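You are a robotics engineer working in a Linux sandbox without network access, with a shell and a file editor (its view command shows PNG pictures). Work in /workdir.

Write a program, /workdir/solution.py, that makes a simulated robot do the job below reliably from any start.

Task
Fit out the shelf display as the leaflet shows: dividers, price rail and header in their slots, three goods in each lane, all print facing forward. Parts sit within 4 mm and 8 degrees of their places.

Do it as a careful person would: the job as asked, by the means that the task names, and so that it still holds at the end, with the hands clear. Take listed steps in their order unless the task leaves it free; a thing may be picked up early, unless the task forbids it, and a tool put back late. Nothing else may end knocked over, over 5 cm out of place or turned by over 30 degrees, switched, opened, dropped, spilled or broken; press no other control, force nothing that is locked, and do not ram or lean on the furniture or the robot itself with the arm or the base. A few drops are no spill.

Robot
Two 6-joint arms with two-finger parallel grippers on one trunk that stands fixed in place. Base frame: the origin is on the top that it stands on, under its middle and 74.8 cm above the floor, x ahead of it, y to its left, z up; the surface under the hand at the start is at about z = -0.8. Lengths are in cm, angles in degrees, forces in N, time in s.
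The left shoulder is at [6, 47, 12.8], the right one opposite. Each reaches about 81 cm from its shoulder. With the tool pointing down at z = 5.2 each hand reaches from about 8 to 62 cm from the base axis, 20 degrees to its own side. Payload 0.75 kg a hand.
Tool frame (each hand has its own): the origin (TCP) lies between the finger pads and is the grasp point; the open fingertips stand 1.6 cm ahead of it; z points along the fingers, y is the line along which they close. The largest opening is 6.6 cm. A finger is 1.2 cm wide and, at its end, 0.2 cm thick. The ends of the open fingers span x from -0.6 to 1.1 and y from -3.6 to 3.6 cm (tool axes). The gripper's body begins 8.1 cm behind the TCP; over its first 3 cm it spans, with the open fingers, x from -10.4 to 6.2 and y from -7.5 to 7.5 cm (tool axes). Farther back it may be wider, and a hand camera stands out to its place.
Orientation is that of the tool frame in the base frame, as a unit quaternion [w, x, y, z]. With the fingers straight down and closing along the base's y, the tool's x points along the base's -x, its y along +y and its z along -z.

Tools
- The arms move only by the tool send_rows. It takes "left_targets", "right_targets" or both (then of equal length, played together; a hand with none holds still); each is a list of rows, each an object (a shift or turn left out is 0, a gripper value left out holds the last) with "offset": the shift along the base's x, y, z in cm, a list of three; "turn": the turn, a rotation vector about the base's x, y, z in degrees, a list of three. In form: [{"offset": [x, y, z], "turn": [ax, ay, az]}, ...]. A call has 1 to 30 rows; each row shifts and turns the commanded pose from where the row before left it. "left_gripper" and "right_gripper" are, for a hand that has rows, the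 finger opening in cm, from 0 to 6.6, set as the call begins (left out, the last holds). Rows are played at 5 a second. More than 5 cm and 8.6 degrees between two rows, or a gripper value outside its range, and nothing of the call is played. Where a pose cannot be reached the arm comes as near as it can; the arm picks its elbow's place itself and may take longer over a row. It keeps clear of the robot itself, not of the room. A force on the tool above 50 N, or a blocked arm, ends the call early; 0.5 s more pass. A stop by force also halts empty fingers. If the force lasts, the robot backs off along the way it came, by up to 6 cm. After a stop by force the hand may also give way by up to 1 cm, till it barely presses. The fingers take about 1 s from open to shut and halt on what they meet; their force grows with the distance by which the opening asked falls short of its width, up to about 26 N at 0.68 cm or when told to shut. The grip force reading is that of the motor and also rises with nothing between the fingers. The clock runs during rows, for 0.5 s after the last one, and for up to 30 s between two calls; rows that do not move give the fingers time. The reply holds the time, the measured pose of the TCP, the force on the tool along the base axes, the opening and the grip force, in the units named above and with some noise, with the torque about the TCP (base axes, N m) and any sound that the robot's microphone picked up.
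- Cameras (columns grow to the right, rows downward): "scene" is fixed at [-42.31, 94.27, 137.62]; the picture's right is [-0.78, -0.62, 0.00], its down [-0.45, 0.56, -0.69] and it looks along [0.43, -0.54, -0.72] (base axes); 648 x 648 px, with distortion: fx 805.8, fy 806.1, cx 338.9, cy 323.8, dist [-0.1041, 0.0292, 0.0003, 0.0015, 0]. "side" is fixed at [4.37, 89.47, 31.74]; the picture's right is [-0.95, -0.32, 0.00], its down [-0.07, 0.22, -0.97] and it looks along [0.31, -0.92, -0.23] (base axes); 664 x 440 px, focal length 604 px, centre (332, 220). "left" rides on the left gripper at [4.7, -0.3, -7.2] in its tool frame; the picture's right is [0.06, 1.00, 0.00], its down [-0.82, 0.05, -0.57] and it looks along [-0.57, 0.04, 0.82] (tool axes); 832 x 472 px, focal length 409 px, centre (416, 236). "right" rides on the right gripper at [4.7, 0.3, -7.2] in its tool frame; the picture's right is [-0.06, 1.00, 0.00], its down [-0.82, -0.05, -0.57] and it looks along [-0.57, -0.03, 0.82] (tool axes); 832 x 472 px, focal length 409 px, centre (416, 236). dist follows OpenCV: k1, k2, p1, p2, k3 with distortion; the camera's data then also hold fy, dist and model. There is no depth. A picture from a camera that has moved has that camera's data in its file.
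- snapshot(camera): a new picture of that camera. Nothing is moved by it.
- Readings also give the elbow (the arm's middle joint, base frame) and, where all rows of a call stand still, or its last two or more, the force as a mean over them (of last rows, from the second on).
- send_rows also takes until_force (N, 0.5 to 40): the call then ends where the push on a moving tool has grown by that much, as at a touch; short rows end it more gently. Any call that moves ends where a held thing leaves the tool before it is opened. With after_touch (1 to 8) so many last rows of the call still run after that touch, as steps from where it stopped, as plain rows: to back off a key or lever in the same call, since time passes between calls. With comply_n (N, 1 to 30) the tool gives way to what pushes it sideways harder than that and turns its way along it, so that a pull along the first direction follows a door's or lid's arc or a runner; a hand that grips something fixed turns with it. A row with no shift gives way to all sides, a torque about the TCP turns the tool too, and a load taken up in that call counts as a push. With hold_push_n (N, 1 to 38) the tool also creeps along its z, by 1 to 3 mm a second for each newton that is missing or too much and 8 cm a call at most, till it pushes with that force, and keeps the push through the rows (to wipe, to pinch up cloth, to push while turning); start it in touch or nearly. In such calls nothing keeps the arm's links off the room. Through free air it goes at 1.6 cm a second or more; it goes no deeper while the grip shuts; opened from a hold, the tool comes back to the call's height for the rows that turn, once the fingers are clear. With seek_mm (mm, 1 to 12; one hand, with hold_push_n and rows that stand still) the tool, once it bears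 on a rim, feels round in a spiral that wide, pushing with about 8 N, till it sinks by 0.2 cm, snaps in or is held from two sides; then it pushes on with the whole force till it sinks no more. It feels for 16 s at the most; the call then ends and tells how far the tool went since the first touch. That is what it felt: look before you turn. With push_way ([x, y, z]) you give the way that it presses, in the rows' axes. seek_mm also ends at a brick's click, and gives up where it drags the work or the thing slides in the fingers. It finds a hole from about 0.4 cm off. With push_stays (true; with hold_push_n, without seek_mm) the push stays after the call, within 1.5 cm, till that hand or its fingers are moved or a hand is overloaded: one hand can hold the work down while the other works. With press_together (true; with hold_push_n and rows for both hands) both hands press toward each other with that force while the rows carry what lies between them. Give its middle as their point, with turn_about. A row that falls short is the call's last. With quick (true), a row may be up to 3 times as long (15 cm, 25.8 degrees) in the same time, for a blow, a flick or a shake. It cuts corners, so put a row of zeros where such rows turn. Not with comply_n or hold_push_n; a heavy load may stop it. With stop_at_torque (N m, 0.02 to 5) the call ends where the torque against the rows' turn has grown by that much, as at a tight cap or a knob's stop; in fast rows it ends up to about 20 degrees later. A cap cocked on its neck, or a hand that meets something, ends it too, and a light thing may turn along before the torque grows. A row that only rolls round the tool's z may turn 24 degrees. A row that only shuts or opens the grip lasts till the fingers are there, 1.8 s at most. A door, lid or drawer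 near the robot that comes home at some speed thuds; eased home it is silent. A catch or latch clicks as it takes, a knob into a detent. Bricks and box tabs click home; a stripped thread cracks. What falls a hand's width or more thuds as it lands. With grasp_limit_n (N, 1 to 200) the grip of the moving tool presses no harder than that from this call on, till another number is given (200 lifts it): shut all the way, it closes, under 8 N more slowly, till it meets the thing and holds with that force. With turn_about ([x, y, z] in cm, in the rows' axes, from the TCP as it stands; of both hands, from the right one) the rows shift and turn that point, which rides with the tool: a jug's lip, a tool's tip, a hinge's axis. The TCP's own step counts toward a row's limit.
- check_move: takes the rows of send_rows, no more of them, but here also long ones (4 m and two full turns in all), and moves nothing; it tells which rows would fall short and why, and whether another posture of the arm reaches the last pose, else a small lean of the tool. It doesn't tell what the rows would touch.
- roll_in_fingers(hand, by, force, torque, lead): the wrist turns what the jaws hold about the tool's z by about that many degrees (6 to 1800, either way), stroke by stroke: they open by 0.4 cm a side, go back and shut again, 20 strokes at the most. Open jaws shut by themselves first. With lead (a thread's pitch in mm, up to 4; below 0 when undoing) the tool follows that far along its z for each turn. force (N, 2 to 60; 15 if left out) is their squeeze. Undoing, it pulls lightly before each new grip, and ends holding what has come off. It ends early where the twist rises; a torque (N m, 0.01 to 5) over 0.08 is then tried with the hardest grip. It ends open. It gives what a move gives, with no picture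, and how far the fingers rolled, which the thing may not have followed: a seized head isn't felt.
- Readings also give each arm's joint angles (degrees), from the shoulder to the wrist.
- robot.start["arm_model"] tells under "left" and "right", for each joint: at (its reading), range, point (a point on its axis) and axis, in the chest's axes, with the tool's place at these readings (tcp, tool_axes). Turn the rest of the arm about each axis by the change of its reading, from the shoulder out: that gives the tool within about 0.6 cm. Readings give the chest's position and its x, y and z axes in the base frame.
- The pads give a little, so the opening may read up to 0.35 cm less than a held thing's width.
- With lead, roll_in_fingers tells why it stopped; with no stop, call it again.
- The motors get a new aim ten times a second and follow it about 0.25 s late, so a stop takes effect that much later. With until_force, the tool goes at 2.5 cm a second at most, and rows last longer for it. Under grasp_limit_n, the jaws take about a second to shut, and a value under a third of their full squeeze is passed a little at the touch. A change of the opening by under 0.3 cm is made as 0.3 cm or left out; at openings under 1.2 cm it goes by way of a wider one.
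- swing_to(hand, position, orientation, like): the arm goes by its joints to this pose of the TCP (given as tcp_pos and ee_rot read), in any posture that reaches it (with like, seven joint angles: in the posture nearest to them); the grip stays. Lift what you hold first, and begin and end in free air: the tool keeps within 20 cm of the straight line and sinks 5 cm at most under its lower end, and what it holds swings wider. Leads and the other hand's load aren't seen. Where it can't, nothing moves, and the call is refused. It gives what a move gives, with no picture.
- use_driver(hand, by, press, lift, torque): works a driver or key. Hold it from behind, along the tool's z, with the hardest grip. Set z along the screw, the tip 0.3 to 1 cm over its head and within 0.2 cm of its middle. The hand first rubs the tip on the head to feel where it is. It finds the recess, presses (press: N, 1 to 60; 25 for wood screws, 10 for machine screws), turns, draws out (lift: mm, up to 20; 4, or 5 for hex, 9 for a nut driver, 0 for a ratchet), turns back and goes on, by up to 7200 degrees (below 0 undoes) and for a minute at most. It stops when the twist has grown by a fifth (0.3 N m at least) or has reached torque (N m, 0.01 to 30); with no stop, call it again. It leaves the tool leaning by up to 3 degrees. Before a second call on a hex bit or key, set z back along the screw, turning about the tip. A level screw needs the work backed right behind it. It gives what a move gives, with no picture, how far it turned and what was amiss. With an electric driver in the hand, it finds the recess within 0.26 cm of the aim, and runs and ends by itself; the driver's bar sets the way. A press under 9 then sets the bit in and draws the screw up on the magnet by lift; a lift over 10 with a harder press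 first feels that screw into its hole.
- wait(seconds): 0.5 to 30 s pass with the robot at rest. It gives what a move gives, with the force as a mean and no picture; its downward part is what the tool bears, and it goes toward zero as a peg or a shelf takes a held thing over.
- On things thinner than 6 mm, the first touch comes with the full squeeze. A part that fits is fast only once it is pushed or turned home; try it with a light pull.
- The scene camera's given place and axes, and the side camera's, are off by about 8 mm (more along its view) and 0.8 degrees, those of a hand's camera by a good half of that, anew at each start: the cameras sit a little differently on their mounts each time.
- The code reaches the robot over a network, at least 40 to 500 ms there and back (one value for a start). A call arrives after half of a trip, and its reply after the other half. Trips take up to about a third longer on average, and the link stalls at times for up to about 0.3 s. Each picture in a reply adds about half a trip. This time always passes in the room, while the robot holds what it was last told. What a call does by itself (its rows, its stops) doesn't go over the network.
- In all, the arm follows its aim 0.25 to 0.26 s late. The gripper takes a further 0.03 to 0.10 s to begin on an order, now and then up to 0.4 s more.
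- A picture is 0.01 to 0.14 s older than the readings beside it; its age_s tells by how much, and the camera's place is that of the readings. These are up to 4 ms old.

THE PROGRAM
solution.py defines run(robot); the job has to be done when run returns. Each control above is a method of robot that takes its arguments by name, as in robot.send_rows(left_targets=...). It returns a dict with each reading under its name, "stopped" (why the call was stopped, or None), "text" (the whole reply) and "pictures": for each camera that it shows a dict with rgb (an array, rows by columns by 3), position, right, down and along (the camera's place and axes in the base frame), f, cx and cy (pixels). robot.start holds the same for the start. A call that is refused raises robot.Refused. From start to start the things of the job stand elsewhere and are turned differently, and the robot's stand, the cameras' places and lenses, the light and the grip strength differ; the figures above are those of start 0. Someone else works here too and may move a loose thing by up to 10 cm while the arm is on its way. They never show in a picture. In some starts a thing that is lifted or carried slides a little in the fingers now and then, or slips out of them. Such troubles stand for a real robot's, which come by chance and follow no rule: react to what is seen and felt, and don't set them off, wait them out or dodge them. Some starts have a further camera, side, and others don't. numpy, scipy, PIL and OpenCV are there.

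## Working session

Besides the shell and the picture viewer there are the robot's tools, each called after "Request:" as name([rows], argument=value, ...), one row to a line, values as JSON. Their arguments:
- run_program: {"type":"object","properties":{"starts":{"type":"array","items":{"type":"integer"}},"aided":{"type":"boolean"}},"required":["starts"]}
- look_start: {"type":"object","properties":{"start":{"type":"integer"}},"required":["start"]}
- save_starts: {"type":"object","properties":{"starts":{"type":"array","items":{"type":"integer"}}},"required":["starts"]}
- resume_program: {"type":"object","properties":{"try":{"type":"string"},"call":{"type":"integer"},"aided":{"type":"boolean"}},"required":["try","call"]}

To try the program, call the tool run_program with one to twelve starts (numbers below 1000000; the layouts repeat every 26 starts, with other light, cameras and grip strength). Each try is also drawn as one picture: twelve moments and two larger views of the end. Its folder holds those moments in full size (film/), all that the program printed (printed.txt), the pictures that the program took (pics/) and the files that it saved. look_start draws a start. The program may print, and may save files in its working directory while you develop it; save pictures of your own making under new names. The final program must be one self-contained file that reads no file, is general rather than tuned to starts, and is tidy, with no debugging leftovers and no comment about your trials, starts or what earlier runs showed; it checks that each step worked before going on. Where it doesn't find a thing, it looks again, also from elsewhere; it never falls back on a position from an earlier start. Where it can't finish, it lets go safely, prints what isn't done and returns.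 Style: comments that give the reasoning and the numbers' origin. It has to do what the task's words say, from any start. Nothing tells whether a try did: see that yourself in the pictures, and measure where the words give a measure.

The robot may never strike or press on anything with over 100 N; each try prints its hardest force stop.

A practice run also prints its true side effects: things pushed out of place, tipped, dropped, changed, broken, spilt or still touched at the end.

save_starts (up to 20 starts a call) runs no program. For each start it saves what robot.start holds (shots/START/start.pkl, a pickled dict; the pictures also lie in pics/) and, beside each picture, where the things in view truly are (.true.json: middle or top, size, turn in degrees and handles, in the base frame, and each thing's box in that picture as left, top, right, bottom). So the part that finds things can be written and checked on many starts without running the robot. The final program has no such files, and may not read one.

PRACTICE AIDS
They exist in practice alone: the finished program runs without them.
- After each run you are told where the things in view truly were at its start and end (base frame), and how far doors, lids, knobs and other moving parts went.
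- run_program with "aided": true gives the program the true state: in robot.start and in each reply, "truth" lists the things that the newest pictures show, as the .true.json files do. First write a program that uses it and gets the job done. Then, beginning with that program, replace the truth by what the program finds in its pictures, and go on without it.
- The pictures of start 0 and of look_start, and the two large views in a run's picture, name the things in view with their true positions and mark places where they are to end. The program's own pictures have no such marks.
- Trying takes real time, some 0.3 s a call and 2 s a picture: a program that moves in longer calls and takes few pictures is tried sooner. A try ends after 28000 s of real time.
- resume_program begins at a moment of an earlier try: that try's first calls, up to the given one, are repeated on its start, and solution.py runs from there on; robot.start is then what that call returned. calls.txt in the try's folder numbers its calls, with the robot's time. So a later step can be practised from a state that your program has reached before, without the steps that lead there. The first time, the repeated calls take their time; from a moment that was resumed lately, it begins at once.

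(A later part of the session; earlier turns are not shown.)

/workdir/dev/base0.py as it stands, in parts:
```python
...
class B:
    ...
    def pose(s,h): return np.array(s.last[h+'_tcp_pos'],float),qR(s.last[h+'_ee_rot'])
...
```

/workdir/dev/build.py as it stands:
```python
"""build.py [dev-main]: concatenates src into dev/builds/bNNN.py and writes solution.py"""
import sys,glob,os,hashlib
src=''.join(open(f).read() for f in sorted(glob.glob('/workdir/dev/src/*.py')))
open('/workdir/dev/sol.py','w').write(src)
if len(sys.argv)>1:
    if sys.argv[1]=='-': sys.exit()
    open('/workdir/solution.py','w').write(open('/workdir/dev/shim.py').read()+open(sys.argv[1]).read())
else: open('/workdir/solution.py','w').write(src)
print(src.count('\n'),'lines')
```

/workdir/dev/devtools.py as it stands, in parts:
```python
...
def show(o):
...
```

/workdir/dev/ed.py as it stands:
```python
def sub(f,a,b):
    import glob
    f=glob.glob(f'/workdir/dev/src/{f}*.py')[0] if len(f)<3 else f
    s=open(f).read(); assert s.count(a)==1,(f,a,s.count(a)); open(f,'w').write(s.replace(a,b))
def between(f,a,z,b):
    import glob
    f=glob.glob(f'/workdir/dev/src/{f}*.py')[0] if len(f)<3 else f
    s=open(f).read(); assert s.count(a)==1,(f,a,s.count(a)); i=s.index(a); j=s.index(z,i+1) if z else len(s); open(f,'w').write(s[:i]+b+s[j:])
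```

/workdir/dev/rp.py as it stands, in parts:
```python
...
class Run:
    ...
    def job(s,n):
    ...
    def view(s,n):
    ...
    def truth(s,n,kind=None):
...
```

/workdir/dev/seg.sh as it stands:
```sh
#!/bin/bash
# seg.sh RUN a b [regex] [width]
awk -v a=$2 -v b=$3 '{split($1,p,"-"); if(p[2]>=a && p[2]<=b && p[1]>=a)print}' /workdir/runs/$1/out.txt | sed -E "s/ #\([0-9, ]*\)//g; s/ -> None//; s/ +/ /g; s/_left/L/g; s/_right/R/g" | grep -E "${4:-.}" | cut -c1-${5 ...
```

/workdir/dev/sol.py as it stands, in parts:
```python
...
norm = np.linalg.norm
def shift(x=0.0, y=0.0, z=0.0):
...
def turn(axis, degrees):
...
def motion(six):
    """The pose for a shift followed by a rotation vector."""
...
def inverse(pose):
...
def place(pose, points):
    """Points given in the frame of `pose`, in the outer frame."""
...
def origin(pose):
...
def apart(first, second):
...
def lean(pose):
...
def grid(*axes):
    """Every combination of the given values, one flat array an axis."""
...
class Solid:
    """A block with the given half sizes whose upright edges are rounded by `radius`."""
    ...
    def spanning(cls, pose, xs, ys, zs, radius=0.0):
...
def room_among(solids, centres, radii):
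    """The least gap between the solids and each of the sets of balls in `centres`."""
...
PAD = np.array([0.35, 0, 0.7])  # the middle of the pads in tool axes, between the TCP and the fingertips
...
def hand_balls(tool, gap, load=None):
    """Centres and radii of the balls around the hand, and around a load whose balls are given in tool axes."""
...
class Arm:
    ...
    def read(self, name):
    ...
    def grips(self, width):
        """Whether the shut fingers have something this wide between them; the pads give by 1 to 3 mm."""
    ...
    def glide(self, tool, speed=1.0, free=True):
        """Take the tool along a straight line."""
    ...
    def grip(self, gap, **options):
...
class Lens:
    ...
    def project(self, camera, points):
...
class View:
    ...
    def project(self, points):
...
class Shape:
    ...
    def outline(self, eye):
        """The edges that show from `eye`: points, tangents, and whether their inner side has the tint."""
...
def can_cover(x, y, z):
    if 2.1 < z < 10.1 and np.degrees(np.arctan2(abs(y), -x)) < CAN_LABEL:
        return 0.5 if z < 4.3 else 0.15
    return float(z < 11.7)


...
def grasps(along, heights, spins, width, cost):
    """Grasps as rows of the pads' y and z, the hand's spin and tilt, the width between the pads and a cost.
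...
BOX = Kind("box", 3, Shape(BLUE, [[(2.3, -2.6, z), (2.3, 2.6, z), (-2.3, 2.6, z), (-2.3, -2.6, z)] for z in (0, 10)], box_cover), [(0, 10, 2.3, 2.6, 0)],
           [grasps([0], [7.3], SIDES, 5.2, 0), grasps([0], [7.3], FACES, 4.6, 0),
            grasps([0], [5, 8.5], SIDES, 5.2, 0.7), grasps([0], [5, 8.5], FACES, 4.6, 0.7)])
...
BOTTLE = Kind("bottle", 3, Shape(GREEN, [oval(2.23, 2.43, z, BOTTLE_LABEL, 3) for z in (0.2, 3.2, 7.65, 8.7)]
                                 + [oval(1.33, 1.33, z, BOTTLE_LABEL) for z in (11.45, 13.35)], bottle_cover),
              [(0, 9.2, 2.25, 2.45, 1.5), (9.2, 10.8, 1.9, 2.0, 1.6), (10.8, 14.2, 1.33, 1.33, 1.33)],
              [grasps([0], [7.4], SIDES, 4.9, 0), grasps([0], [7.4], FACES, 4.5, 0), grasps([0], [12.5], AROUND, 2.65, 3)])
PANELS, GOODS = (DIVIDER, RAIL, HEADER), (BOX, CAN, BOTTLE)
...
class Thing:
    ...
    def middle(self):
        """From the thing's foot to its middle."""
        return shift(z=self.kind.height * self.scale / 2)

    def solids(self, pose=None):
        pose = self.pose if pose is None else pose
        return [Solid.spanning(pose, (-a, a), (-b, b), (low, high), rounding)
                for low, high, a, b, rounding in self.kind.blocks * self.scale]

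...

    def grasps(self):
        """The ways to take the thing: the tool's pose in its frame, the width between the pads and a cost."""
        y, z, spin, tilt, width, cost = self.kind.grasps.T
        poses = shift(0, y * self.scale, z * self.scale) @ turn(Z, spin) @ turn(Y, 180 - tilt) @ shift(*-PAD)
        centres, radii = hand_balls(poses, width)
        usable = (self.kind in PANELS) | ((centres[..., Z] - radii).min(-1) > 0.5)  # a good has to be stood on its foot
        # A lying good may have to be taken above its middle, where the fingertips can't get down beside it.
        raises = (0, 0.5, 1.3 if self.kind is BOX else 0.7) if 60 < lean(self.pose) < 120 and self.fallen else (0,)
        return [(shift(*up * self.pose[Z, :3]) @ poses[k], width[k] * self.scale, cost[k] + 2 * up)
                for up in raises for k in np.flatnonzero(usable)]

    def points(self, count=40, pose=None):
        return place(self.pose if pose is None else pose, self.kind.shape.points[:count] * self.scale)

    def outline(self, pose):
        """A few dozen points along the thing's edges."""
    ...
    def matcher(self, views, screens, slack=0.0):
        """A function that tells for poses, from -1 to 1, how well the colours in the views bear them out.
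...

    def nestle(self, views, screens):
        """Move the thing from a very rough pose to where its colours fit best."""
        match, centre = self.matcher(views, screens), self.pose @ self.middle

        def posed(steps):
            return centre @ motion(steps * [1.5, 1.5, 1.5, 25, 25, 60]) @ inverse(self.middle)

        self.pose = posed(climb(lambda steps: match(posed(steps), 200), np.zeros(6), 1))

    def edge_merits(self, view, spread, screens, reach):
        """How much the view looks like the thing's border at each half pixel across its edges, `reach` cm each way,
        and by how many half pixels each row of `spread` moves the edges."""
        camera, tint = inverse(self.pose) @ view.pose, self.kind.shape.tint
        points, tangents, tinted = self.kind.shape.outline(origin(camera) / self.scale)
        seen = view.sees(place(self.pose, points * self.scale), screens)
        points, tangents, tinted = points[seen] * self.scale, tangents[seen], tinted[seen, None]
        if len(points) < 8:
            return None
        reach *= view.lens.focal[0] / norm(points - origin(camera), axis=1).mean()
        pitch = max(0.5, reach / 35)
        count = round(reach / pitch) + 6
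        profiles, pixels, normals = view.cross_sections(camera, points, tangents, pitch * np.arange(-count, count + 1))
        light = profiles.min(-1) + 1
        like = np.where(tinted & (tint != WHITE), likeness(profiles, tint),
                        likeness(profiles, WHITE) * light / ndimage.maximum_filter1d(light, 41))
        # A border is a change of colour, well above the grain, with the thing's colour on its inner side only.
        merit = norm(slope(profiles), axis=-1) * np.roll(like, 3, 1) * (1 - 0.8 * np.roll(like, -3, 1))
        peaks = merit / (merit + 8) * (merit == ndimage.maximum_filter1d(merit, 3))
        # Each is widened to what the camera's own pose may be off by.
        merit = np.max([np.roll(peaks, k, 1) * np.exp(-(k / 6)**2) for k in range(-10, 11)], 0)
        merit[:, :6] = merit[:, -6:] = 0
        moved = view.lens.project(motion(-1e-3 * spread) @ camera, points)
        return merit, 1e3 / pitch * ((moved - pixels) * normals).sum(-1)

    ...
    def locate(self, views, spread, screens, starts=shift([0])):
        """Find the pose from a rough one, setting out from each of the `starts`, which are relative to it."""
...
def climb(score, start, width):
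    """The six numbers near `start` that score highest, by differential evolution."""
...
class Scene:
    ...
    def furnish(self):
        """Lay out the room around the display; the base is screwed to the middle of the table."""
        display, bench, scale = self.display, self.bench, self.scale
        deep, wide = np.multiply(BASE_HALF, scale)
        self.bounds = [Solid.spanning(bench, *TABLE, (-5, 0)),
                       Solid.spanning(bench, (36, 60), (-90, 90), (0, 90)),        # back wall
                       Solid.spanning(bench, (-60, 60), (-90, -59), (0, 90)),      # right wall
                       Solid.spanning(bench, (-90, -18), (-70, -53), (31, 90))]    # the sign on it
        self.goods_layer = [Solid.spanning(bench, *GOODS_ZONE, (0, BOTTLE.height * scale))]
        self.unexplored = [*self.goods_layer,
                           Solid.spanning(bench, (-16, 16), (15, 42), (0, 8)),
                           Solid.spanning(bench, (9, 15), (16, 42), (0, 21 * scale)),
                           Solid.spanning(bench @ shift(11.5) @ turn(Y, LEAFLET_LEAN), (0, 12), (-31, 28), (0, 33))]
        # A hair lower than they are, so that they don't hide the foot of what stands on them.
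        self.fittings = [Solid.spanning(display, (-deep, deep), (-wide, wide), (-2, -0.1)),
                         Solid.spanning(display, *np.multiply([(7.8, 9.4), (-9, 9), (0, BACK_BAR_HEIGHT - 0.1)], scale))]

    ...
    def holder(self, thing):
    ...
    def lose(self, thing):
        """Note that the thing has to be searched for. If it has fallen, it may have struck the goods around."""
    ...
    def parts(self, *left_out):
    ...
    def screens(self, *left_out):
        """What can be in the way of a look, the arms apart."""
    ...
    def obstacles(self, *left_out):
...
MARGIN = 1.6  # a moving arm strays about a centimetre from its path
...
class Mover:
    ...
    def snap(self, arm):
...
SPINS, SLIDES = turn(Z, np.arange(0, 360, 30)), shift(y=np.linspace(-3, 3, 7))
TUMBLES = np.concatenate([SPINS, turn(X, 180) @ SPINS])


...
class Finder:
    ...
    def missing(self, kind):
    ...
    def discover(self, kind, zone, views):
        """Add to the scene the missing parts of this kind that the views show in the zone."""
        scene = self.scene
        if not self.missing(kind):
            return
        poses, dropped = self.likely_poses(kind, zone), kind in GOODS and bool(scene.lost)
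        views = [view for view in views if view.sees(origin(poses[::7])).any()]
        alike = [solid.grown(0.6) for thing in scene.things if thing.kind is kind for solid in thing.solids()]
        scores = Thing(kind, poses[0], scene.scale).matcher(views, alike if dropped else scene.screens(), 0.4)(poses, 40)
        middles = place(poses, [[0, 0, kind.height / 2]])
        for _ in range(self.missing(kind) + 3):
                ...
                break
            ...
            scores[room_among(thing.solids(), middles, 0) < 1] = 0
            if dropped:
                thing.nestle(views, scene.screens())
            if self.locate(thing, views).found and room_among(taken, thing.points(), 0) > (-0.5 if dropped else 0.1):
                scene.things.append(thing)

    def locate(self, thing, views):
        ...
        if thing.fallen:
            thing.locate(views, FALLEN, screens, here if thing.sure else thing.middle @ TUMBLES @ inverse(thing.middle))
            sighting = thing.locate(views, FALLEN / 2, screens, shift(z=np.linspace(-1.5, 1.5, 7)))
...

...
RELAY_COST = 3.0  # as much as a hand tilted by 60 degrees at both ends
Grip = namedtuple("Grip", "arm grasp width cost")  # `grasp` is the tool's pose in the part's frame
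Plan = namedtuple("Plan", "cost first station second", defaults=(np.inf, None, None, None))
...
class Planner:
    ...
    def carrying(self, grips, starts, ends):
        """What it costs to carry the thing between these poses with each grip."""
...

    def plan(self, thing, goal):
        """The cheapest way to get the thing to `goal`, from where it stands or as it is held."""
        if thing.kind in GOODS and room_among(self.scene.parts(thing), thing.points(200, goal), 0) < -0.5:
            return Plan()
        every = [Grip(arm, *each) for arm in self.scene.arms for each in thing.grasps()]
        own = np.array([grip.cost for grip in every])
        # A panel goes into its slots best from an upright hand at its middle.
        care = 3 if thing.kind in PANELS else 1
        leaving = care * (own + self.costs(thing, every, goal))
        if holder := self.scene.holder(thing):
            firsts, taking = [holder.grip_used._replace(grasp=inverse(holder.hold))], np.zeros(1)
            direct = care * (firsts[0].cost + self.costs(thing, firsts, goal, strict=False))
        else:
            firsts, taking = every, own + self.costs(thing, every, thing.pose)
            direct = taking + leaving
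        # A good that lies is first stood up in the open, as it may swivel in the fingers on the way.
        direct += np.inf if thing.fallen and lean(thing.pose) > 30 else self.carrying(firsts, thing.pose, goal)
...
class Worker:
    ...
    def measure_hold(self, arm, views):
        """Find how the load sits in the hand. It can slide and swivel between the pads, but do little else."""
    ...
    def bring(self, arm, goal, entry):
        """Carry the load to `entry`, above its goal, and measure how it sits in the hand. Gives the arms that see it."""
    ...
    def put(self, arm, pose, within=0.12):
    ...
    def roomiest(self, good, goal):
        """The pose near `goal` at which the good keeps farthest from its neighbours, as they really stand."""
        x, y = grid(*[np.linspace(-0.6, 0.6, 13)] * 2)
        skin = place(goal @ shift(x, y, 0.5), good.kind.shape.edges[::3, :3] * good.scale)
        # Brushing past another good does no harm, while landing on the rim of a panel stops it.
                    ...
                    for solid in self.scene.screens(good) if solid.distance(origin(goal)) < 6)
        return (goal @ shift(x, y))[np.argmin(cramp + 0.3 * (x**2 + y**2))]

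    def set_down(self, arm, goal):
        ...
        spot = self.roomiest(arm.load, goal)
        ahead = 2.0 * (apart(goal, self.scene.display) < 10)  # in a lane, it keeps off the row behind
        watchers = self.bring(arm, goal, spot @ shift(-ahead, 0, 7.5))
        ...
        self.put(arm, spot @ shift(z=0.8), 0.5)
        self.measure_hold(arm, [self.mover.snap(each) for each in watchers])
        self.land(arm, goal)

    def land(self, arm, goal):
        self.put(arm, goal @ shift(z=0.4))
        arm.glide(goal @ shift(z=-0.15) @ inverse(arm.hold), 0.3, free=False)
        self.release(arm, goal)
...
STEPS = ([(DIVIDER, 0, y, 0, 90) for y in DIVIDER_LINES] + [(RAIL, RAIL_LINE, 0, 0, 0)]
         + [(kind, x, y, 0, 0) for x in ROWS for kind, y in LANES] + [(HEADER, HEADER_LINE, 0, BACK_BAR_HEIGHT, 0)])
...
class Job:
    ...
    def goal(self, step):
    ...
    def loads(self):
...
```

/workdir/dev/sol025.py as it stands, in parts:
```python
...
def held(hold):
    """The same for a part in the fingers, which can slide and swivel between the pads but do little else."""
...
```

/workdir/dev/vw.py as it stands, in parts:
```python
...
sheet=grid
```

```bash
cd /workdir/dev; python3 jd.py 026 | cut -c1-150; cat > dr.py <<'E'
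"""dr.py PREFIX: outcome of each drop"""
from rp import *
for d in sorted(glob.glob(f'/workdir/runs/{sys.argv[1]}_*')):
    R=Run(os.path.basename(d)); out=open(d+'/out.txt').read(); j=R.job(0); B=inverse(j.scene.bench)
    for n,k,p,b in re.findall(r'^DROP (\d+) (\w+)<(\S+ \S+ \S+).*?> <(\S+ \S+ \S+)',out,re.M):
        n=int(n); p=np.array(p.split(),float); j=R.job(n); oth=[origin(t.pose)[:2] for t in j.scene.things if t.kind.name==k and not j.scene.holder(t)]
        T=[t for m in range(n+3,min(n+40,len(R.log))) for t in R.truth(m,k) if min(norm(o-t['centre'][:2]) for o in oth)>2.5]
        print(d[14:],n,k,'from',b,'->',(place(B,[T[0]['centre']])[0].round(1),T[0]['tilt']) if T else None)
E
python3 dr.py 026
```

```text
== 026_start3 FAIL  ['calls 1011']
    SB dev drop [527, 578] 
    SB the can has swivelled in the fingers [656] 
    SB there is no way to get a can to its place [723, 899, 904, 909] 22
    SB there is no way to get a box to its place [734] 
    SB a box is not where it was [785] 
    note 577 heard: thud 1
== 026_start7 DONE worst box11:0.23 bot12:0.22 div1:0.22 ang 6(div) ['calls 1086']
    SB dev drop [384, 595, 675, 815] 
    SB the bottle has swivelled in the fingers [431] 
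    SB the box has swivelled in the fingers [848] 
    note 383 heard: thud 3
== 026_start9 DONE worst bot12:0.27 div0:0.27 div1:0.26 ang 6(div) ['calls 1005']
    SB dev drop [428, 525, 702, 772] 
    note 524 heard: thud 3
== 026_start10 DONE worst box5:0.31 box11:0.29 box8:0.26 ang 180(can) ['calls 1832']
    SB dev drop [367, 623, 662, 740] 
    SB the bottle has swivelled in the fingers [415] 
    SB not found: 1 x can [848, 947, 1390, 1510] 5
    SB a can has moved [970, 988, 1001, 1170] 6
    SB a can is not where it was [1252, 1653] 
    note 622 heard: thud 3
== 026_start11 FAIL  ['calls 997']
    SB dev drop [307, 429, 553] 
    SB there is no way to get a bottle to its place [585, 603, 621, 643] 22
    note 306 heard: thud 3
== 026_start13 DONE worst box8:0.33 bot6:0.24 can13:0.19 ang 2(can) ['calls 1249']
    SB the divider has swivelled in the fingers [150] 
    SB dev drop [484, 768, 937] 
    SB there is no way to get a bottle to its place [498, 503, 508, 513] 18
    SB something holds the right hand up [713, 972] 
    SB a can has moved [1137, 1152] 
    note 483 heard: thud 2
== 026_start14 FAIL  ['calls 1077']
    SB dev drop [446, 545, 585, 676] 
    SB there is no way to get a bottle to its place [561, 845, 932, 937] 8
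    SB a box is not where it was [608] 
    note 445 heard: thud 4
    note 734 the right upper arm leant on something, up to 11 N 1
== 026_start15 DONE worst can13:0.23 can10:0.22 bot6:0.22 ang 3(bot) ['calls 973']
    SB dev drop [303, 410, 671, 700] 
    SB the can has swivelled in the fingers [450] 
    note 302 heard: thud 4
026_start10 366 bottle from -5.68 -0.54 12.31 -> (array([-27.6,  16. ,   2.4]), 90)
026_start10 622 can from 6.54 -12.63 16.72 -> (array([  8.4, -17. ,   5.7]), 0)
026_start10 661 can from 4.72 -9.49 16.48 -> (array([  5.9, -18.1,   2.3]), 90)
026_start10 739 can from -4.91 -14.09 16.42 -> (array([ -4.9, -15.7,   5.7]), 180)
026_start11 306 box from 2.41 -6.80 10.69 -> (array([ 2.5, -6.6,  6.8]), 0)
026_start11 428 can from -11.09 -21.48 13.13 -> (array([-12.3, -24. ,   6.2]), 0)
026_start11 552 bottle from -14.77 0.05 17.08 -> (array([-24.1,  -3.6,   2.4]), 90)
026_start13 483 bottle from 2.70 6.35 9.65 -> (array([2.7, 6.1, 8.4]), 0)
026_start13 767 bottle from -2.25 6.35 9.58 -> (array([0.5, 4.1, 8.6]), 31)
026_start13 936 can from -26.24 -17.76 17.97 -> (array([-26.4, -18.1,   5.8]), 0)
026_start14 445 bottle from 2.11 -5.69 22.52 -> (array([ -6.6, -22.7,   2.5]), 90)
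026_start14 544 bottle from -3.42 7.21 17.34 -> (array([2.7, 6.6, 4.6]), 86)
026_start14 584 box from -6.77 -17.32 19.02 -> (array([ -4.4, -20.6,   2.6]), 90)
026_start14 675 box from -1.66 -24.03 10.31 -> (array([  2.3, -23.1,   2.3]), 90)
026_start15 302 box from 2.71 -7.26 11.64 -> (array([ 3.3, -7. ,  7.1]), 0)
026_start15 409 can from 2.59 -6.82 17.95 -> (array([  1.6, -19.6,   2.6]), 90)
026_start15 670 can from 11.45 -27.90 19.14 -> (array([ 11.8, -30. ,   6.4]), 0)
026_start15 699 can from 8.45 -19.58 18.41 -> (array([  9.9, -21.3,   6.4]), 0)
026_start3 526 bottle from -18.49 -34.26 1.79 -> (array([-5.8,  0.9, 24.5]), 1)
026_start3 577 can from -2.96 0.08 17.29 -> (array([-2.7,  1. ,  6.3]), 68)
026_start7 383 bottle from -8.92 -6.20 17.47 -> (array([-19.5,   3.9,   2.3]), 90)
026_start7 594 bottle from 1.93 -1.13 16.58 -> (array([ 2. , -2.1, 20.2]), 10)
026_start7 674 bottle from -23.47 20.66 25.32 -> (array([-23.1,  26.6,   2.5]), 90)
026_start7 814 box from 11.90 -11.44 8.70 -> (array([ 14.5, -10.6,   5.4]), 30)
026_start9 427 can from 6.31 -7.90 18.49 -> (array([  7.6, -17.8,   3.2]), 98)
026_start9 524 can from -20.71 -14.15 13.07 -> (array([ 0.9, -1.1, 25.2]), 4)
026_start9 701 can from 10.26 -40.63 16.79 -> (array([  8.9, -44.2,   6.1]), 0)
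026_start9 771 box from -6.72 -7.91 16.85 -> (array([-17.8,  -6.2,   2.3]), 90)
```

```bash
cd /workdir/dev; ./seg.sh 026_start13 484 600 "inspect|locate bottle|convey" 150 | awk 'NR<5 || /convey/'; echo; python3 - <<'E'
from rp import *
R=Run('026_start10'); last=None
for n in sorted(R.log):
    for t in R.truth(n):
        if t['name']=='leaflet' and (last is None or norm(np.subtract(t['centre'],last))>.3): print(n,t['centre'],t['yaw']); last=t['centre']
E
./seg.sh 026_start10 740 1010 "locate can|search|convey" 150 | head -24;  ./seg.sh 026_start11 553 603 "locate bottle|plan" 150 | awk '!s[$0]++' | head -5; python3 tx.py 026_start14 734 | cut -c1-250
```

```text
 494-494 locate bottle<34.71 6.03 11.78 h55.6 l167.3> [488L,490L,492L,494L] [33] -> [0.440,0.327,0.085] <35.93 5.61 11.20 h-68.9 l177.7> (1.6s)
 494-494 locate bottle<35.93 5.61 11.20 h-68.9 l177.7> [488L,490L,492L,494L] [33] -> [0.482,0.317,0.085] <36.17 5.66 10.80 h131.9 l177.0> 
 498-498 locate bottle<36.17 5.66 10.80 h131.9 l177.0> [496L,498L] [33] -> [0.452,0.383,0.047] <35.95 5.63 9.54 h100.2 l179.6> (0.9s)
 498-498 locate bottle<35.95 5.63 9.54 h100.2 l179.6> [496L,498L] [33] -> [0.452,0.383,0.048] <35.98 5.64 9.48 h170.7 l179.8> 
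 498-498 convey bottle<35.98 5.64 9.48 h170.7 l179.8> <38.34 5.68 0.63 h2.8 l0.0> -> !! Setback('there is no way to get a bottle to its place') 
 503-503 convey bottle<35.87 5.62 9.47 h-141.3 l179.4> <38.34 5.68 0.63 h2.8 l0.0> -> !! Setback('there is no way to get a bottle to its place') 
 508-508 convey bottle<35.84 5.65 9.42 h161.2 l179.5> <38.34 5.68 0.63 h2.8 l0.0> -> !! Setback('there is no way to get a bottle to its place') 
 513-513 convey bottle<35.88 5.65 9.48 h-164.8 l179.6> <38.34 5.68 0.63 h2.8 l0.0> -> !! Setback('there is no way to get a bottle to its place') 
 518-518 convey bottle<35.78 5.58 9.46 h-82.8 l179.4> <38.34 5.68 0.63 h2.8 l0.0> -> !! Setback('there is no way to get a bottle to its place') 
 523-523 convey bottle<35.95 5.74 9.64 h-83.1 l179.3> <38.34 5.68 0.63 h2.8 l0.0> -> !! Setback('there is no way to get a bottle to its place') 
 528-528 convey bottle<35.81 5.59 9.44 h-69.5 l178.9> <38.34 5.68 0.63 h2.8 l0.0> -> !! Setback('there is no way to get a bottle to its place') 
 533-533 convey bottle<35.92 5.67 9.52 h37.7 l179.5> <38.34 5.68 0.63 h2.8 l0.0> -> !! Setback('there is no way to get a bottle to its place') 
 539-539 convey bottle<35.83 5.58 9.37 h-105.4 l179.3> <38.34 5.68 0.63 h2.8 l0.0> -> !! Setback('there is no way to get a bottle to its place') 
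 544-544 convey bottle<35.79 5.52 9.42 h-22.5 l178.3> <38.34 5.68 0.63 h2.8 l0.0> -> !! Setback('there is no way to get a bottle to its place') 
 549-549 convey bottle<35.96 5.61 9.55 h58.7 l179.7> <38.34 5.68 0.63 h2.8 l0.0> -> !! Setback('there is no way to get a bottle to its place') 
 554-554 convey bottle<35.86 5.54 9.34 h-50.9 l178.9> <38.34 5.68 0.63 h2.8 l0.0> -> !! Setback('there is no way to get a bottle to its place') 
 559-559 convey bottle<35.80 5.66 9.53 h69.3 l178.4> <38.34 5.68 0.63 h2.8 l0.0> -> !! Setback('there is no way to get a bottle to its place') 
 564-564 convey bottle<35.96 5.65 9.50 h-4.2 l179.6> <38.34 5.68 0.63 h2.8 l0.0> -> !! Setback('there is no way to get a bottle to its place') 
 569-569 convey bottle<35.89 5.60 9.45 h-89.0 l179.4> <38.34 5.68 0.63 h2.8 l0.0> -> !! Setback('there is no way to get a bottle to its place') 
 576-576 convey bottle<35.96 5.70 9.62 h-176.8 l179.5> <38.34 5.68 0.63 h2.8 l0.0> -> !! Setback('there is no way to get a bottle to its place') 
 587-587 convey bottle<35.88 5.63 11.18 h-111.9 l179.3> <38.34 5.68 0.63 h2.8 l0.0> -> !! Setback('there is no way to get a bottle to its place') 
 592-592 convey bottle<35.99 5.59 11.04 h146.0 l179.1> <38.34 5.68 0.63 h2.8 l0.0> -> !! Setback('there is no way to get a bottle to its place') 

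1 [59.2, 0.8, 13.4] -81.0
767 [46.2, 87.3, 13.4] -81.0
773 [59.2, 0.8, 13.4] -81.0
787 [46.2, 87.3, 13.4] -81.0
800 [59.2, 0.8, 13.4] -81.0
811 [46.2, 87.3, 13.4] -81.0
817 [59.2, 0.8, 13.4] -81.0
839 [46.2, 87.3, 13.4] -81.0
841 [48.2, 89.5, 14.0] -80.0
843 [59.2, 0.8, 13.4] -81.0
904 [46.6, 95.7, 13.4] -81.0
906 [59.2, 0.8, 13.4] -81.0
921 [46.6, 95.7, 13.4] -81.0
923 [59.2, 0.8, 13.4] -81.0
1345 [46.6, 95.7, 13.4] -81.0
1347 [59.2, 0.8, 13.4] -81.0
1468 [46.6, 95.7, 13.4] -81.0
1470 [59.2, 0.8, 13.4] -81.0
 746-746 locate can<10.73 0.80 -0.36 h168.3 l0.0> [744R,746R] [34] -> [0.621,0.233,0.158] <10.74 0.80 -0.36 h168.3 l0.0> 
 754-754 locate can<30.72 -16.39 0.30 h41.2 l12.4> [748R,750R,752R,754R] [35] -> [0.188,0.117,-0.024] <31.44 -17.01 1.35 h-167.9 l10.1> (1.7s)
 754-754 locate can<31.44 -17.01 1.35 h-167.9 l10.1> [748R,750R,752R,754R] [35] -> [0.232,0.143,-0.027] <31.59 -17.49 -0.27 h-169.3 l7.9> (0.5s)
 754-754 locate can<31.31 -17.38 3.67 h-106.8 l7.3> [748R,750R,752R,754R] [35] -> [0.170,0.052,-0.022] <31.48 -17.28 2.75 h-111.6 l8.7> (1.6s)
 754-754 locate can<31.48 -17.28 2.75 h-111.6 l8.7> [748R,750R,752R,754R] [35] -> [0.216,0.114,-0.004] <31.66 -17.73 0.09 h-115.0 l9.5> (0.5s)
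 754-754 locate can<29.75 -14.50 -4.60 h-41.5 l0.0> [748R,750R,752R,754R] [35] -> [0.160,0.344,0.016] <29.67 -13.94 -4.55 h-33.0 l0.0> (0.8s)
 758-758 locate can<30.43 -15.75 -1.67 h-99.6 l7.1> [748R,750R,752R,754R,756R,758R] [35] -> [0.282,0.305,0.032] <30.75 -16.15 -0.44 h-66.9 l0.2> (2.1s
 758-758 locate can<30.75 -16.15 -0.44 h-66.9 l0.2> [748R,750R,752R,754R,756R,758R] [35] -> [0.291,0.301,0.025] <30.73 -16.12 -0.44 h-67.4 l0.4> (0.7s
 758-758 locate can<30.73 -16.12 -0.44 h-67.4 l0.0> [748R,750R,752R,754R,756R,758R] [35] -> [0.289,0.300,0.024] <30.77 -16.15 -0.42 h-66.8 l0.0> (1.1s
 758-758 locate can<30.67 -16.22 -0.26 h35.3 l12.6> [748R,750R,752R,754R,756R,758R] [35] -> [0.269,0.226,-0.065] <30.83 -16.13 -0.38 h-132.4 l0.7> (2.
 758-758 locate can<30.83 -16.13 -0.38 h-132.4 l0.7> [748R,750R,752R,754R,756R,758R] [35] -> [0.269,0.242,-0.052] <30.83 -16.18 -0.39 h-137.6 l0.3> (0
 758-758 locate can<30.83 -16.18 -0.39 h-137.6 l0.0> [748R,750R,752R,754R,756R,758R] [35] -> [0.284,0.300,0.027] <30.78 -16.15 -0.43 h-66.0 l0.0> (1.2
 758-758 locate can<30.80 -15.71 6.12 h-36.9 l160.0> [748R,750R,752R,754R,756R,758R] [35] -> [0.193,-0.077,0.037] <31.05 -16.31 6.24 h-102.3 l165.5> (
 758-758 locate can<31.05 -16.31 6.24 h-102.3 l165.5> [748R,750R,752R,754R,756R,758R] [35] -> [0.207,-0.063,0.045] <30.82 -16.19 7.18 h-88.4 l166.0> (
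 760-760 locate can<30.62 -16.08 -0.84 h-139.9 l14.5> [7] [35] -> [0.288,0.219,0.025] <30.77 -16.09 -0.46 h-65.8 l0.5> (2.2s)
 760-760 locate can<30.77 -16.09 -0.46 h-65.8 l0.5> [7] [35] -> [0.284,0.217,0.022] <30.75 -16.13 -0.47 h-66.0 l0.2> (0.7s)
 760-760 locate can<30.75 -16.13 -0.47 h-66.0 l0.0> [7] [35] -> [0.292,0.209,0.009] <30.79 -16.12 -0.45 h-66.6 l0.0> (1.3s)
 760-760 locate can<30.22 -15.09 6.71 h-95.1 l145.4> [7] [35] -> [0.152,-0.095,0.104] <30.59 -15.89 5.86 h-67.7 l145.1> (2.3s)
 760-760 locate can<30.59 -15.89 5.86 h-67.7 l145.1> [7] [35] -> [0.164,-0.043,0.059] <30.32 -15.38 6.87 h-71.4 l146.0> (0.7s)
 760-760 locate can<30.51 -14.91 6.50 h-66.5 l91.3> [7] [35] -> [0.064,-0.214,0.052] <30.64 -14.94 7.71 h-58.2 l97.2> (2.5s)
 760-760 locate can<30.64 -14.94 7.71 h-58.2 l97.2> [7] [35] -> [0.066,-0.195,0.072] <30.65 -14.35 8.19 h-60.3 l96.8> (0.7s)
 760-760 locate can<31.67 -17.77 2.83 h-79.5 l0.0> [7] [35] -> [0.144,-0.048,0.015] <30.81 -16.17 2.94 h-65.2 l0.0> (1.3s)
 762-762 locate can<30.83 -16.17 -0.25 h-79.5 l0.0> [8] [35] -> [0.286,0.236,0.018] <30.78 -16.12 -0.41 h-64.6 l0.0> (1.2s)
 762-762 locate can<30.85 -16.30 -0.35 h-19.5 l0.0> [8] [35] -> [0.285,0.240,0.018] <30.76 -16.14 -0.43 h-65.1 l0.0> (1.2s)
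 564-564 locate bottle<11.94 -4.22 -1.71 h72.4 l14.4> [557R,560R,562R,564R] [33] -> [0.219,0.567,0.004] <13.70 -4.04 -1.33 h-40.8 l21.0> (1.8s)
 564-564 locate bottle<13.70 -4.04 -1.33 h-40.8 l21.0> [557R,560R,562R,564R] [33] -> [0.218,0.559,0.003] <13.78 -4.03 -1.35 h-38.7 l22.1> (0.5s)
 564-564 locate bottle<14.29 -5.13 3.96 h58.0 l118.3> [557R,560R,562R,564R] [33] -> [0.520,0.641,-0.013] <16.41 -4.44 2.41 h-22.0 l92.7> (1.6s)
 564-564 locate bottle<16.41 -4.44 2.41 h-22.0 l92.7> [557R,560R,562R,564R] [33] -> [0.567,0.671,0.001] <16.23 -4.41 2.29 h-21.0 l91.2> 
 571-571 locate bottle<16.23 -4.41 2.29 h-21.0 l91.2> [567R,571R] [33] -> [0.620,0.548,0.005] <16.23 -4.44 2.15 h12.6 l90.4> (0.8s)
734 ["right joints allow a turn about the tool's z of: [270.0, -70.0]", 'the right upper arm leant on something, up to 11 N']
    right [  23.57  -36.94   96.42    0.11   90.14 -100.94] elbow corners(bench) [-50.72 -53.23  37.78 -41.82 -49.63  44.98] base [-12.45 -60.81  37.23] bench <37.24 -6.61 -0.55 h1.1 l0.0>
```

```bash
cd /workdir/dev; ./seg.sh 026_start14 545 562 "locate bottle" 150 | tail -2; cat > t27.py <<'E'
from rp import *
ims=[]
for run,ns,p in (('026_start10',(748,754),(30.8,-16.1,6)),('026_start14',None,(39.8,0,4)),('026_start3',None,(32.9,3.5,4)),('026_start11',(567,571),(9.3,-5.4,2))):
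    R=Run(run); R.job(9999)
    ns=ns or [n for n in R.log if R.log[n][0]=='snapshot'][-2:]
    for n in ns:
        v=R.view(n); c=v.project(np.array([p],float))[0]; r=11*409/norm(origin(v.pose)-p)
        M=np.array([[200/r,0,200-c[0]*200/r],[0,200/r,200-c[1]*200/r]]); ims.append(cv2.warpAffine(v.rgb,M,(400,400)))
sheet(ims,'a',4,.9)
E
python3 t27.py
```

```text
 561-561 locate bottle<33.19 -0.28 3.66 h92.2 l86.3> [558R,561R] [33] -> [0.667,0.550,0.101] <33.27 -0.28 3.66 h91.1 l86.4> (0.9s)
 561-561 locate bottle<33.27 -0.28 3.66 h91.1 l86.4> [558R,561R] [33] -> [0.667,0.557,0.098] <33.25 -0.25 3.69 h91.5 l86.9> 
```

View /workdir/view/a.png

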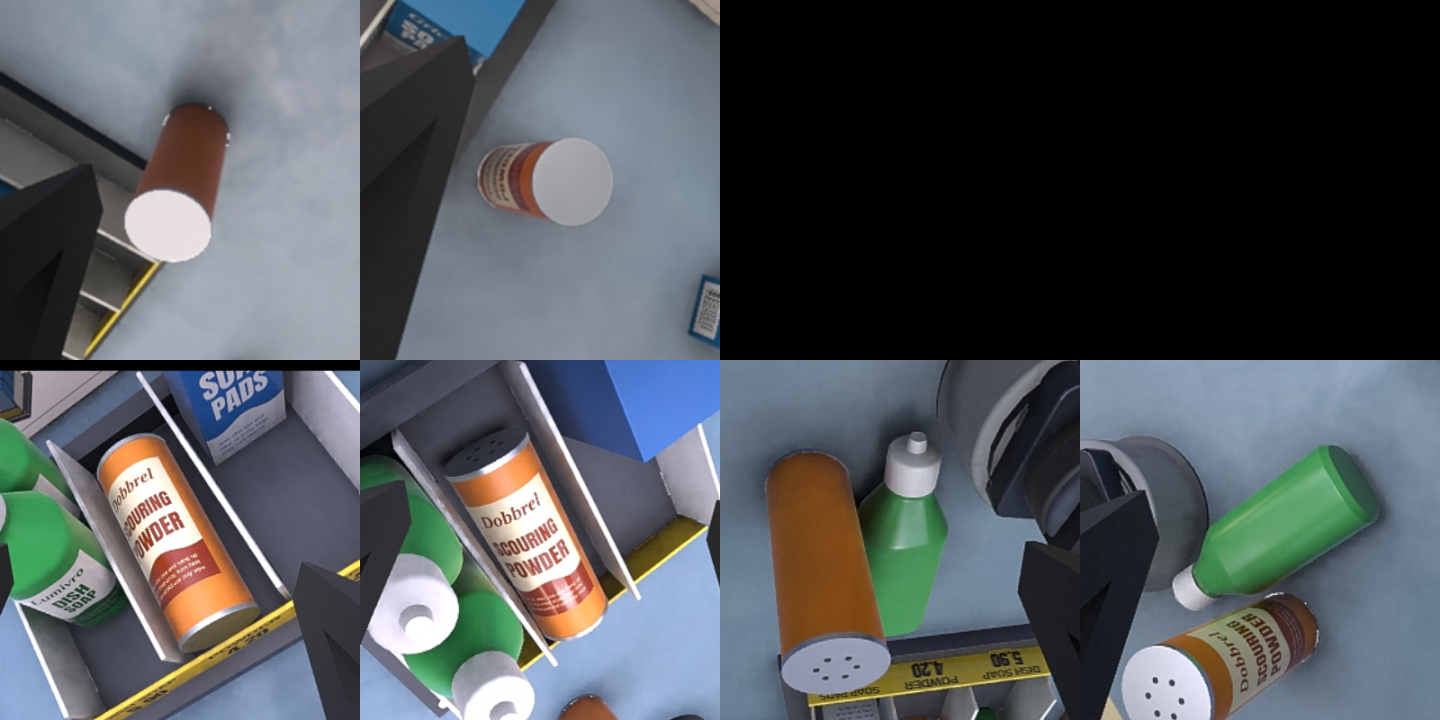

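```bash
cd /workdir/dev; cat > e4.py <<'E'
from ed import *
sub('f',"    return float(z < 11.7)\n","    return float(0.26 < z < 11.7)  # both ends are bare metal\n")
sub('f','''        """From the thing's foot to its middle."""
        return shift(z=self.kind.height * self.scale / 2)''','''        """From the thing's foot to its middle."""
        return shift(z=self.kind.shape.points[:, Z].mean() * self.scale)

    @property
    def flips(self):
        """The thing as it is, and end for end."""
        return self.middle @ turn(X, [0, 180]) @ inverse(self.middle)''')
between('f','''    def grasps(self):''','''    def points(self''','''    def grasps(self, standing=True):
        """The ways to take the thing: the tool's pose in its frame, the width between the pads and a cost.

        With `standing`, these are only the ways by which a good can be stood on its foot.
        """
        y, z, spin, tilt, width, cost = self.kind.grasps.T
        poses = shift(0, y * self.scale, z * self.scale) @ turn(Z, spin) @ turn(Y, 180 - tilt) @ shift(*-PAD)
        centres, radii = hand_balls(poses, width)
        usable = ((centres[..., Z] - radii).min(-1) > 0.5) | (self.kind in PANELS or not standing)
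        # A lying good may have to be taken above its middle, where the fingertips can't get down beside it.
        raises = (0, 0.5, 1.3 if self.kind is BOX else 0.7) if self.fallen and 60 < lean(self.pose) < 120 else (0,)
        return [(shift(*up * self.pose[Z, :3]) @ flip @ poses[k], width[k] * self.scale, cost[k] + 2 * up)
                for flip in self.flips[:1 if standing or self.kind is BOTTLE else 2]
                for up in raises for k in np.flatnonzero(usable)]

''')
between('f','''    def nestle(self''','''    def edge_merits(self''','''    def nestle(self, views, screens, solids):
        """Move the thing from a very rough pose to where its colours fit best without its piercing the solids."""
        match, centre = self.matcher(views, screens), self.pose @ self.middle

        def posed(steps):
            return centre @ motion(steps * [1.5, 1.5, 1.5, 20, 20, 60]) @ inverse(self.middle)

        def merit(poses):
            return match(poses, 200) + 0.2 * np.minimum(room_among(solids, self.outline(poses), 0) + 0.3, 0)

        self.pose = posed(climb(lambda steps: merit(posed(steps)), np.zeros(6), 1))

''')
sub('i',"TUMBLES = np.concatenate([SPINS, turn(X, 180) @ SPINS])\n","")
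sub('i',"here if thing.sure else thing.middle @ TUMBLES @ inverse(thing.middle))","here if thing.sure else np.concatenate(thing.flips[:, None] @ SPINS))")
sub('i','''            if dropped:
                thing.nestle(views, scene.screens())
            if self.locate(thing, views).found and room_among(taken, thing.points(), 0) > (-0.5 if dropped else 0.1):
                scene.things.append(thing)
''','''            if (self.make_out(thing, views) if dropped else
                    self.locate(thing, views).found and room_among(taken, thing.points(), 0) > 0.1):
                scene.things.append(thing)

    def make_out(self, good, views):
        """Find how a good lies of which only the rough place is known; tells whether it is there."""
        trials, solids = [], self.scene.obstacles()
        for good.pose in good.pose @ good.flips:
            good.nestle(views, self.scene.screens(), solids)
            sighting = self.locate(good, views)
            if sighting.found and room_among(solids, good.outline(good.pose), 0) > -0.8:
                trials.append((sighting.edges + sighting.colour, good.pose))
        if trials:
            good.pose = max(trials, key=lambda trial: trial[0])[1]
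        return bool(trials)
''')
sub('g',"""                       Solid.spanning(bench, (-90, -18), (-70, -53), (31, 90))]    # the sign on it""","""                       Solid.spanning(bench, (-90, -18), (-70, -52), (31, 90)),    # the sign on it
                       Solid.spanning(bench, (-20, 60), (60, 99), (0, 40))]        # someone else's work, to the left""")
# planner
sub('j',"""        every = [Grip(arm, *each) for arm in self.scene.arms for each in thing.grasps()]
        own = np.array([grip.cost for grip in every])
        # A panel goes into its slots best from an upright hand at its middle.
        care = 3 if thing.kind in PANELS else 1
        leaving = care * (own + self.costs(thing, every, goal))
        if holder := self.scene.holder(thing):
            firsts, taking = [holder.grip_used._replace(grasp=inverse(holder.hold))], np.zeros(1)
            direct = care * (firsts[0].cost + self.costs(thing, firsts, goal, strict=False))
        else:
            firsts, taking = every, own + self.costs(thing, every, thing.pose)
            direct = taking + leaving
""","""        # A panel goes into its slots best from an upright hand at its middle.
        care = 3 if thing.kind in PANELS else 1
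        firsts, taking = self.first_grips(thing)
        every, leaving = self.grips(thing, goal)
        leaving *= care
        if self.scene.holder(thing):
            direct = care * (firsts[0].cost + self.costs(thing, firsts, goal, strict=False))
        else:
            direct = taking + leaving
""")
sub('j',"""    def plan(self, thing, goal):
        \"\"\"The cheapest way to get the thing to `goal`, from where it stands or as it is held.\"\"\"
        if thing.kind in GOODS and room_among(self.scene.parts(thing), thing.points(200, goal), 0) < -0.5:
            return Plan()
""",'''    def grips(self, thing, pose, standing=True):
        """All grips on the thing, and what they cost with it at this pose."""
        every = [Grip(arm, *each) for each in thing.grasps(standing) for arm in self.scene.arms]
        return every, self.costs(thing, every, pose) + [grip.cost for grip in every]

    def first_grips(self, thing, standing=True):
        if holder := self.scene.holder(thing):
            return [holder.grip_used._replace(grasp=inverse(holder.hold))], np.zeros(1)
        return self.grips(thing, thing.pose, standing)

    def plan(self, thing, goal):
        """The best way to get the thing to `goal`, from where it rests or as it is held."""
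        if thing.kind in GOODS and room_among(self.scene.parts(thing), thing.points(200, goal), 0) < -0.5:
            return Plan()
        plan = self.cheapest(thing, goal)
        return plan if np.isfinite(plan.cost) or not thing.fallen else self.lay_over(thing, goal)

    def lay_over(self, good, goal):
        """A way to lay a fallen good down in the open, so that it can be stood up from there."""
        firsts, taking = self.first_grips(good, standing=False)
        spots, costs = self.stations(good, 400)
        chosen = self.random.choice(np.argsort(taking)[:30], len(spots))
        firsts = [firsts[k] for k in chosen]
        # It comes to lie with the pads level, on one or the other of the two sides that they leave free.
        spins = np.array([np.degrees(np.arctan2(*grip.grasp[:2, Y])) for grip in firsts])
        depths = good.scale * 2 * good.kind.blocks[0, 2:4] @ [np.cos(np.radians(spins))**2, np.sin(np.radians(spins))**2]
        stations = spots @ shift(z=depths / 2) @ turn(Y, self.random.choice([-90, 90], len(spots))) @ turn(Z, spins) @ inverse(good.middle)
        costs += (RELAY_COST + taking[chosen] + self.costs(good, firsts, stations) + self.carrying(firsts, good.pose, stations)
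                  + np.where(room_among(self.scene.screens(good), good.outline(stations), 0) > MARGIN, 0, np.inf))
        best, laid = Plan(), copy.copy(good)
        for k in np.argsort(costs)[:min(8, np.isfinite(costs).sum())]:
            laid.pose = stations[k]
            onward = self.cheapest(laid, goal)
            if costs[k] + onward.cost < best.cost:
                best = Plan(costs[k] + onward.cost, firsts[k], stations[k], onward.first)
        return best

    def cheapest(self, thing, goal):
        """The cheapest way with one grip, or with one change of grips."""
''')
# worker: offsets in the display's axes
sub('k','''        x, y = grid(*[np.linspace(-0.6, 0.6, 13)] * 2)
        skin = place(goal @ shift(x, y, 0.5), good.kind.shape.edges[::3, :3] * good.scale)''','''        x, y = grid(*[np.linspace(-0.6, 0.6, 13)] * 2)
        skin = place(shift(x, y, 0.5) @ goal, good.kind.shape.edges[::3, :3] * good.scale)''')
sub('k',"return (goal @ shift(x, y))[np","return (shift(x, y) @ goal)[np")
between('k',"        ahead = 2.0 *","        self.measure_hold(arm, [self.mover.snap(each) for each in watchers])\n        self.land",'''        display = self.scene.display
        ahead = -2.0 * display[:2, X] * (apart(goal, display) < 10)  # in a lane, it keeps off the row behind
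        watchers = self.bring(arm, goal, shift(*ahead, 7.5) @ spot)
        self.put(arm, shift(*0.2 * ahead, 5.8) @ spot, 0.2)  # just over the dividers
        self.put(arm, shift(z=3.5) @ spot)  # just over the price rail
        self.put(arm, shift(z=0.8) @ spot, 0.5)
''')
sub('k',"self.put(arm, goal @ shift(z=0.4))","self.put(arm, shift(z=0.4) @ goal)")
sub('k',"arm.glide(goal @ shift(z=-0.15) @ inverse","arm.glide(shift(z=-0.15) @ goal @ inverse")
E
PYTHONPATH=. python3 e4.py; python3 build.py m_drop.py; cat > t28.py <<'E'
"""offline: rediscover each drop of a batch and plan for it"""
from rp import *
for d in sorted(glob.glob(f'/workdir/runs/{sys.argv[1]}')):
    R=Run(os.path.basename(d)); out=open(d+'/out.txt').read()
    for n,k,p,b in re.findall(r'^DROP (\d+) (\w+)<(\S+ \S+ \S+).*?> <(\S+ \S+ \S+)',out,re.M):
        if len(sys.argv)>2 and n not in sys.argv[2:]: continue
        n=int(n); j=R.job(n); s=j.scene; x,y,_=map(float,b.split()); p=np.array(p.split(),float)
        th=(j.loads() or [min((t for t in s.things if t.kind.name==k),key=lambda t:norm(origin(t.pose)[:2]-p[:2]))])[0]
        for a in s.arms: a.load=None
        s.lose(th); oth=[origin(t.pose)[:2] for t in s.things if t.kind.name==k]
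        a,e=[(int(a),int(e)) for a,e in re.findall(r'^ *(\d+)-(\d+) +search',out,re.M) if int(a)>n][0]
        N=[m for m in range(a+1,e+1) if R.log[m][0]=='snapshot'][:4]; V=[R.view(m) for m in N]
        T=[t for m in N for t in R.truth(m,k) if min(norm(o-t['centre'][:2]) for o in oth)>2.5]
        t0=time.time(); j.finder.discover(th.kind,((x-15,x+15),(y-15,y+15)),V); t1=time.time()
        if j.finder.missing(th.kind): print(d[14:],n,k,'MISSING',T[:1] and T[0]['centre']); continue
        u=s.things[-1]; st=next(x for x in STEPS if x not in j.done); P=j.planner.plan(u,j.goal(st))
        print(d[14:],n,k,'err',place(u.pose,[[0,0,u.kind.height*u.scale/2]])[0]-T[-1]['centre'],'lean',round(lean(u.pose)),T[-1]['tilt'],'plan %.1f'%P.cost,P.station is not None and round(lean(P.station)),P.first and show(P.first.grasp),'%.0fs %.1fs'%(t1-t0,time.time()-t1),flush=True)
E
export OPENBLAS_NUM_THREADS=1; python3 t28.py '026_start1[0134]' > o1 2>&1 & python3 t28.py '026_start*[3579]' 2>&1 | grep -v start13; wait; cat o1
```

```text
2187 lines
026_start15 302 box err [-0.47 -0.37  0.02] lean 0 0 plan 1.0 False <-0.57 0.00 8.38 h180.0 l160.0> 4s 0.0s
026_start15 409 can err [-0.65 -0.36  0.05] lean 91 90 plan 9.0 0 <-0.39 0.67 11.30 h120.0 l110.0> 6s 0.5s
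026_start15 670 can err [-0.62 -0.34  0.12] lean 0 0 plan 2.6 False <-0.49 -0.28 10.96 h-150.0 l160.0> 4s 0.2s
026_start15 699 can err [-0.59 -0.41  0.16] lean 0 0 plan 2.7 False <0.06 0.06 11.20 h45.0 l160.0> 4s 0.2s
026_start3 526 bottle err [ -4.7  -57.29  -4.09] lean 116 0 plan inf False None 2s 0.2s
026_start3 577 can err [-12.4    1.35  -3.33] lean 129 60 plan 16.6 90 <-0.16 0.09 1.77 h150.0 l40.0> 4s 4.4s
026_start7 383 bottle err [ 0.5  -0.07 -0.  ] lean 90 90 plan 14.5 0 <0.65 0.38 12.09 h30.0 l100.0> 5s 0.2s
026_start7 594 bottle err [ 0.63 -0.08  0.23] lean 80 80 plan 11.1 0 <0.39 0.67 12.23 h60.0 l110.0> 4s 0.3s
026_start7 674 bottle err [ 0.55 -0.09  0.21] lean 91 90 plan 10.7 0 <-0.00 -0.54 7.86 h90.0 l110.0> 4s 0.2s
026_start7 814 box err [ 0.74 -0.13 -0.18] lean 30 30 plan 7.4 0 <0.76 0.00 7.37 h0.0 l130.0> 3s 0.2s
026_start9 427 can err [0.12 0.04 0.06] lean 82 98 plan 10.6 0 <-0.16 -0.61 10.29 h75.0 l100.0> 5s 0.4s
026_start9 524 can err [ 0.08 -0.2   0.17] lean 0 0 plan 1.6 False <-0.17 -0.63 10.26 h-105.0 l150.0> 4s 0.1s
026_start9 701 can err [0.3  0.17 0.04] lean 0 0 plan 2.7 False <0.06 0.06 10.61 h45.0 l160.0> 5s 0.2s
026_start9 771 box err [ 0.12 -0.26 -0.04] lean 90 90 plan 8.2 0 <0.78 0.00 7.44 h0.0 l120.0> 4s 0.1s
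026_start10 366 bottle err [ 1.49 -0.23  1.41] lean 72 90 plan 10.6 0 <0.55 -0.55 11.95 h-45.0 l120.0> 3s 0.2s
026_start10 622 can err [-0.32  0.09  0.01] lean 0 0 plan 2.7 False <0.16 0.16 9.99 h45.0 l170.0> 3s 0.2s
026_start10 661 can err [-0.25  0.09  0.06] lean 90 90 plan 10.2 0 <-0.39 0.67 9.15 h120.0 l110.0> 6s 0.6s
026_start10 739 can MISSING [31.1, -16.2, 5.3]
026_start11 306 box err [-0.    0.03 -0.13] lean 0 0 plan 1.0 False <-0.57 0.00 7.90 h180.0 l160.0> 5s 0.0s
026_start11 428 can err [-0.12 -0.07 -0.01] lean 0 0 plan 3.2 False <-0.57 -0.33 10.22 h-150.0 l150.0> 4s 0.2s
026_start11 552 bottle err [-0.1  -0.15 -0.06] lean 91 90 plan inf False None 6s 0.3s
026_start13 483 bottle err [-0.14  0.37  0.06] lean 0 0 plan 0.6 False <0.00 0.47 7.79 h90.0 l170.0> 4s 0.1s
026_start13 767 bottle err [-0.08  0.26  0.06] lean 31 31 plan 9.4 0 <-0.05 0.00 7.95 h0.0 l150.0> 6s 0.2s
026_start13 936 can err [-0.2   0.26 -0.09] lean 0 0 plan 2.8 False <-0.40 -0.23 10.02 h-150.0 l170.0> 3s 0.2s
026_start14 445 bottle err [ 0.46 -0.17  0.01] lean 90 90 plan 8.9 0 <-0.00 -0.31 8.06 h90.0 l130.0> 14s 0.2s
026_start14 544 bottle err [ 0.48 -0.06  0.09] lean 86 86 plan inf False None 4s 0.1s
026_start14 584 box err [ 0.46  0.03 -0.04] lean 90 90 plan inf False None 8s 0.0s
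026_start14 675 box err [ 0.44 -0.1  -0.06] lean 89 90 plan 11.9 0 <-2.08 0.02 8.50 h180.0 l120.0> 7s 0.1s
```

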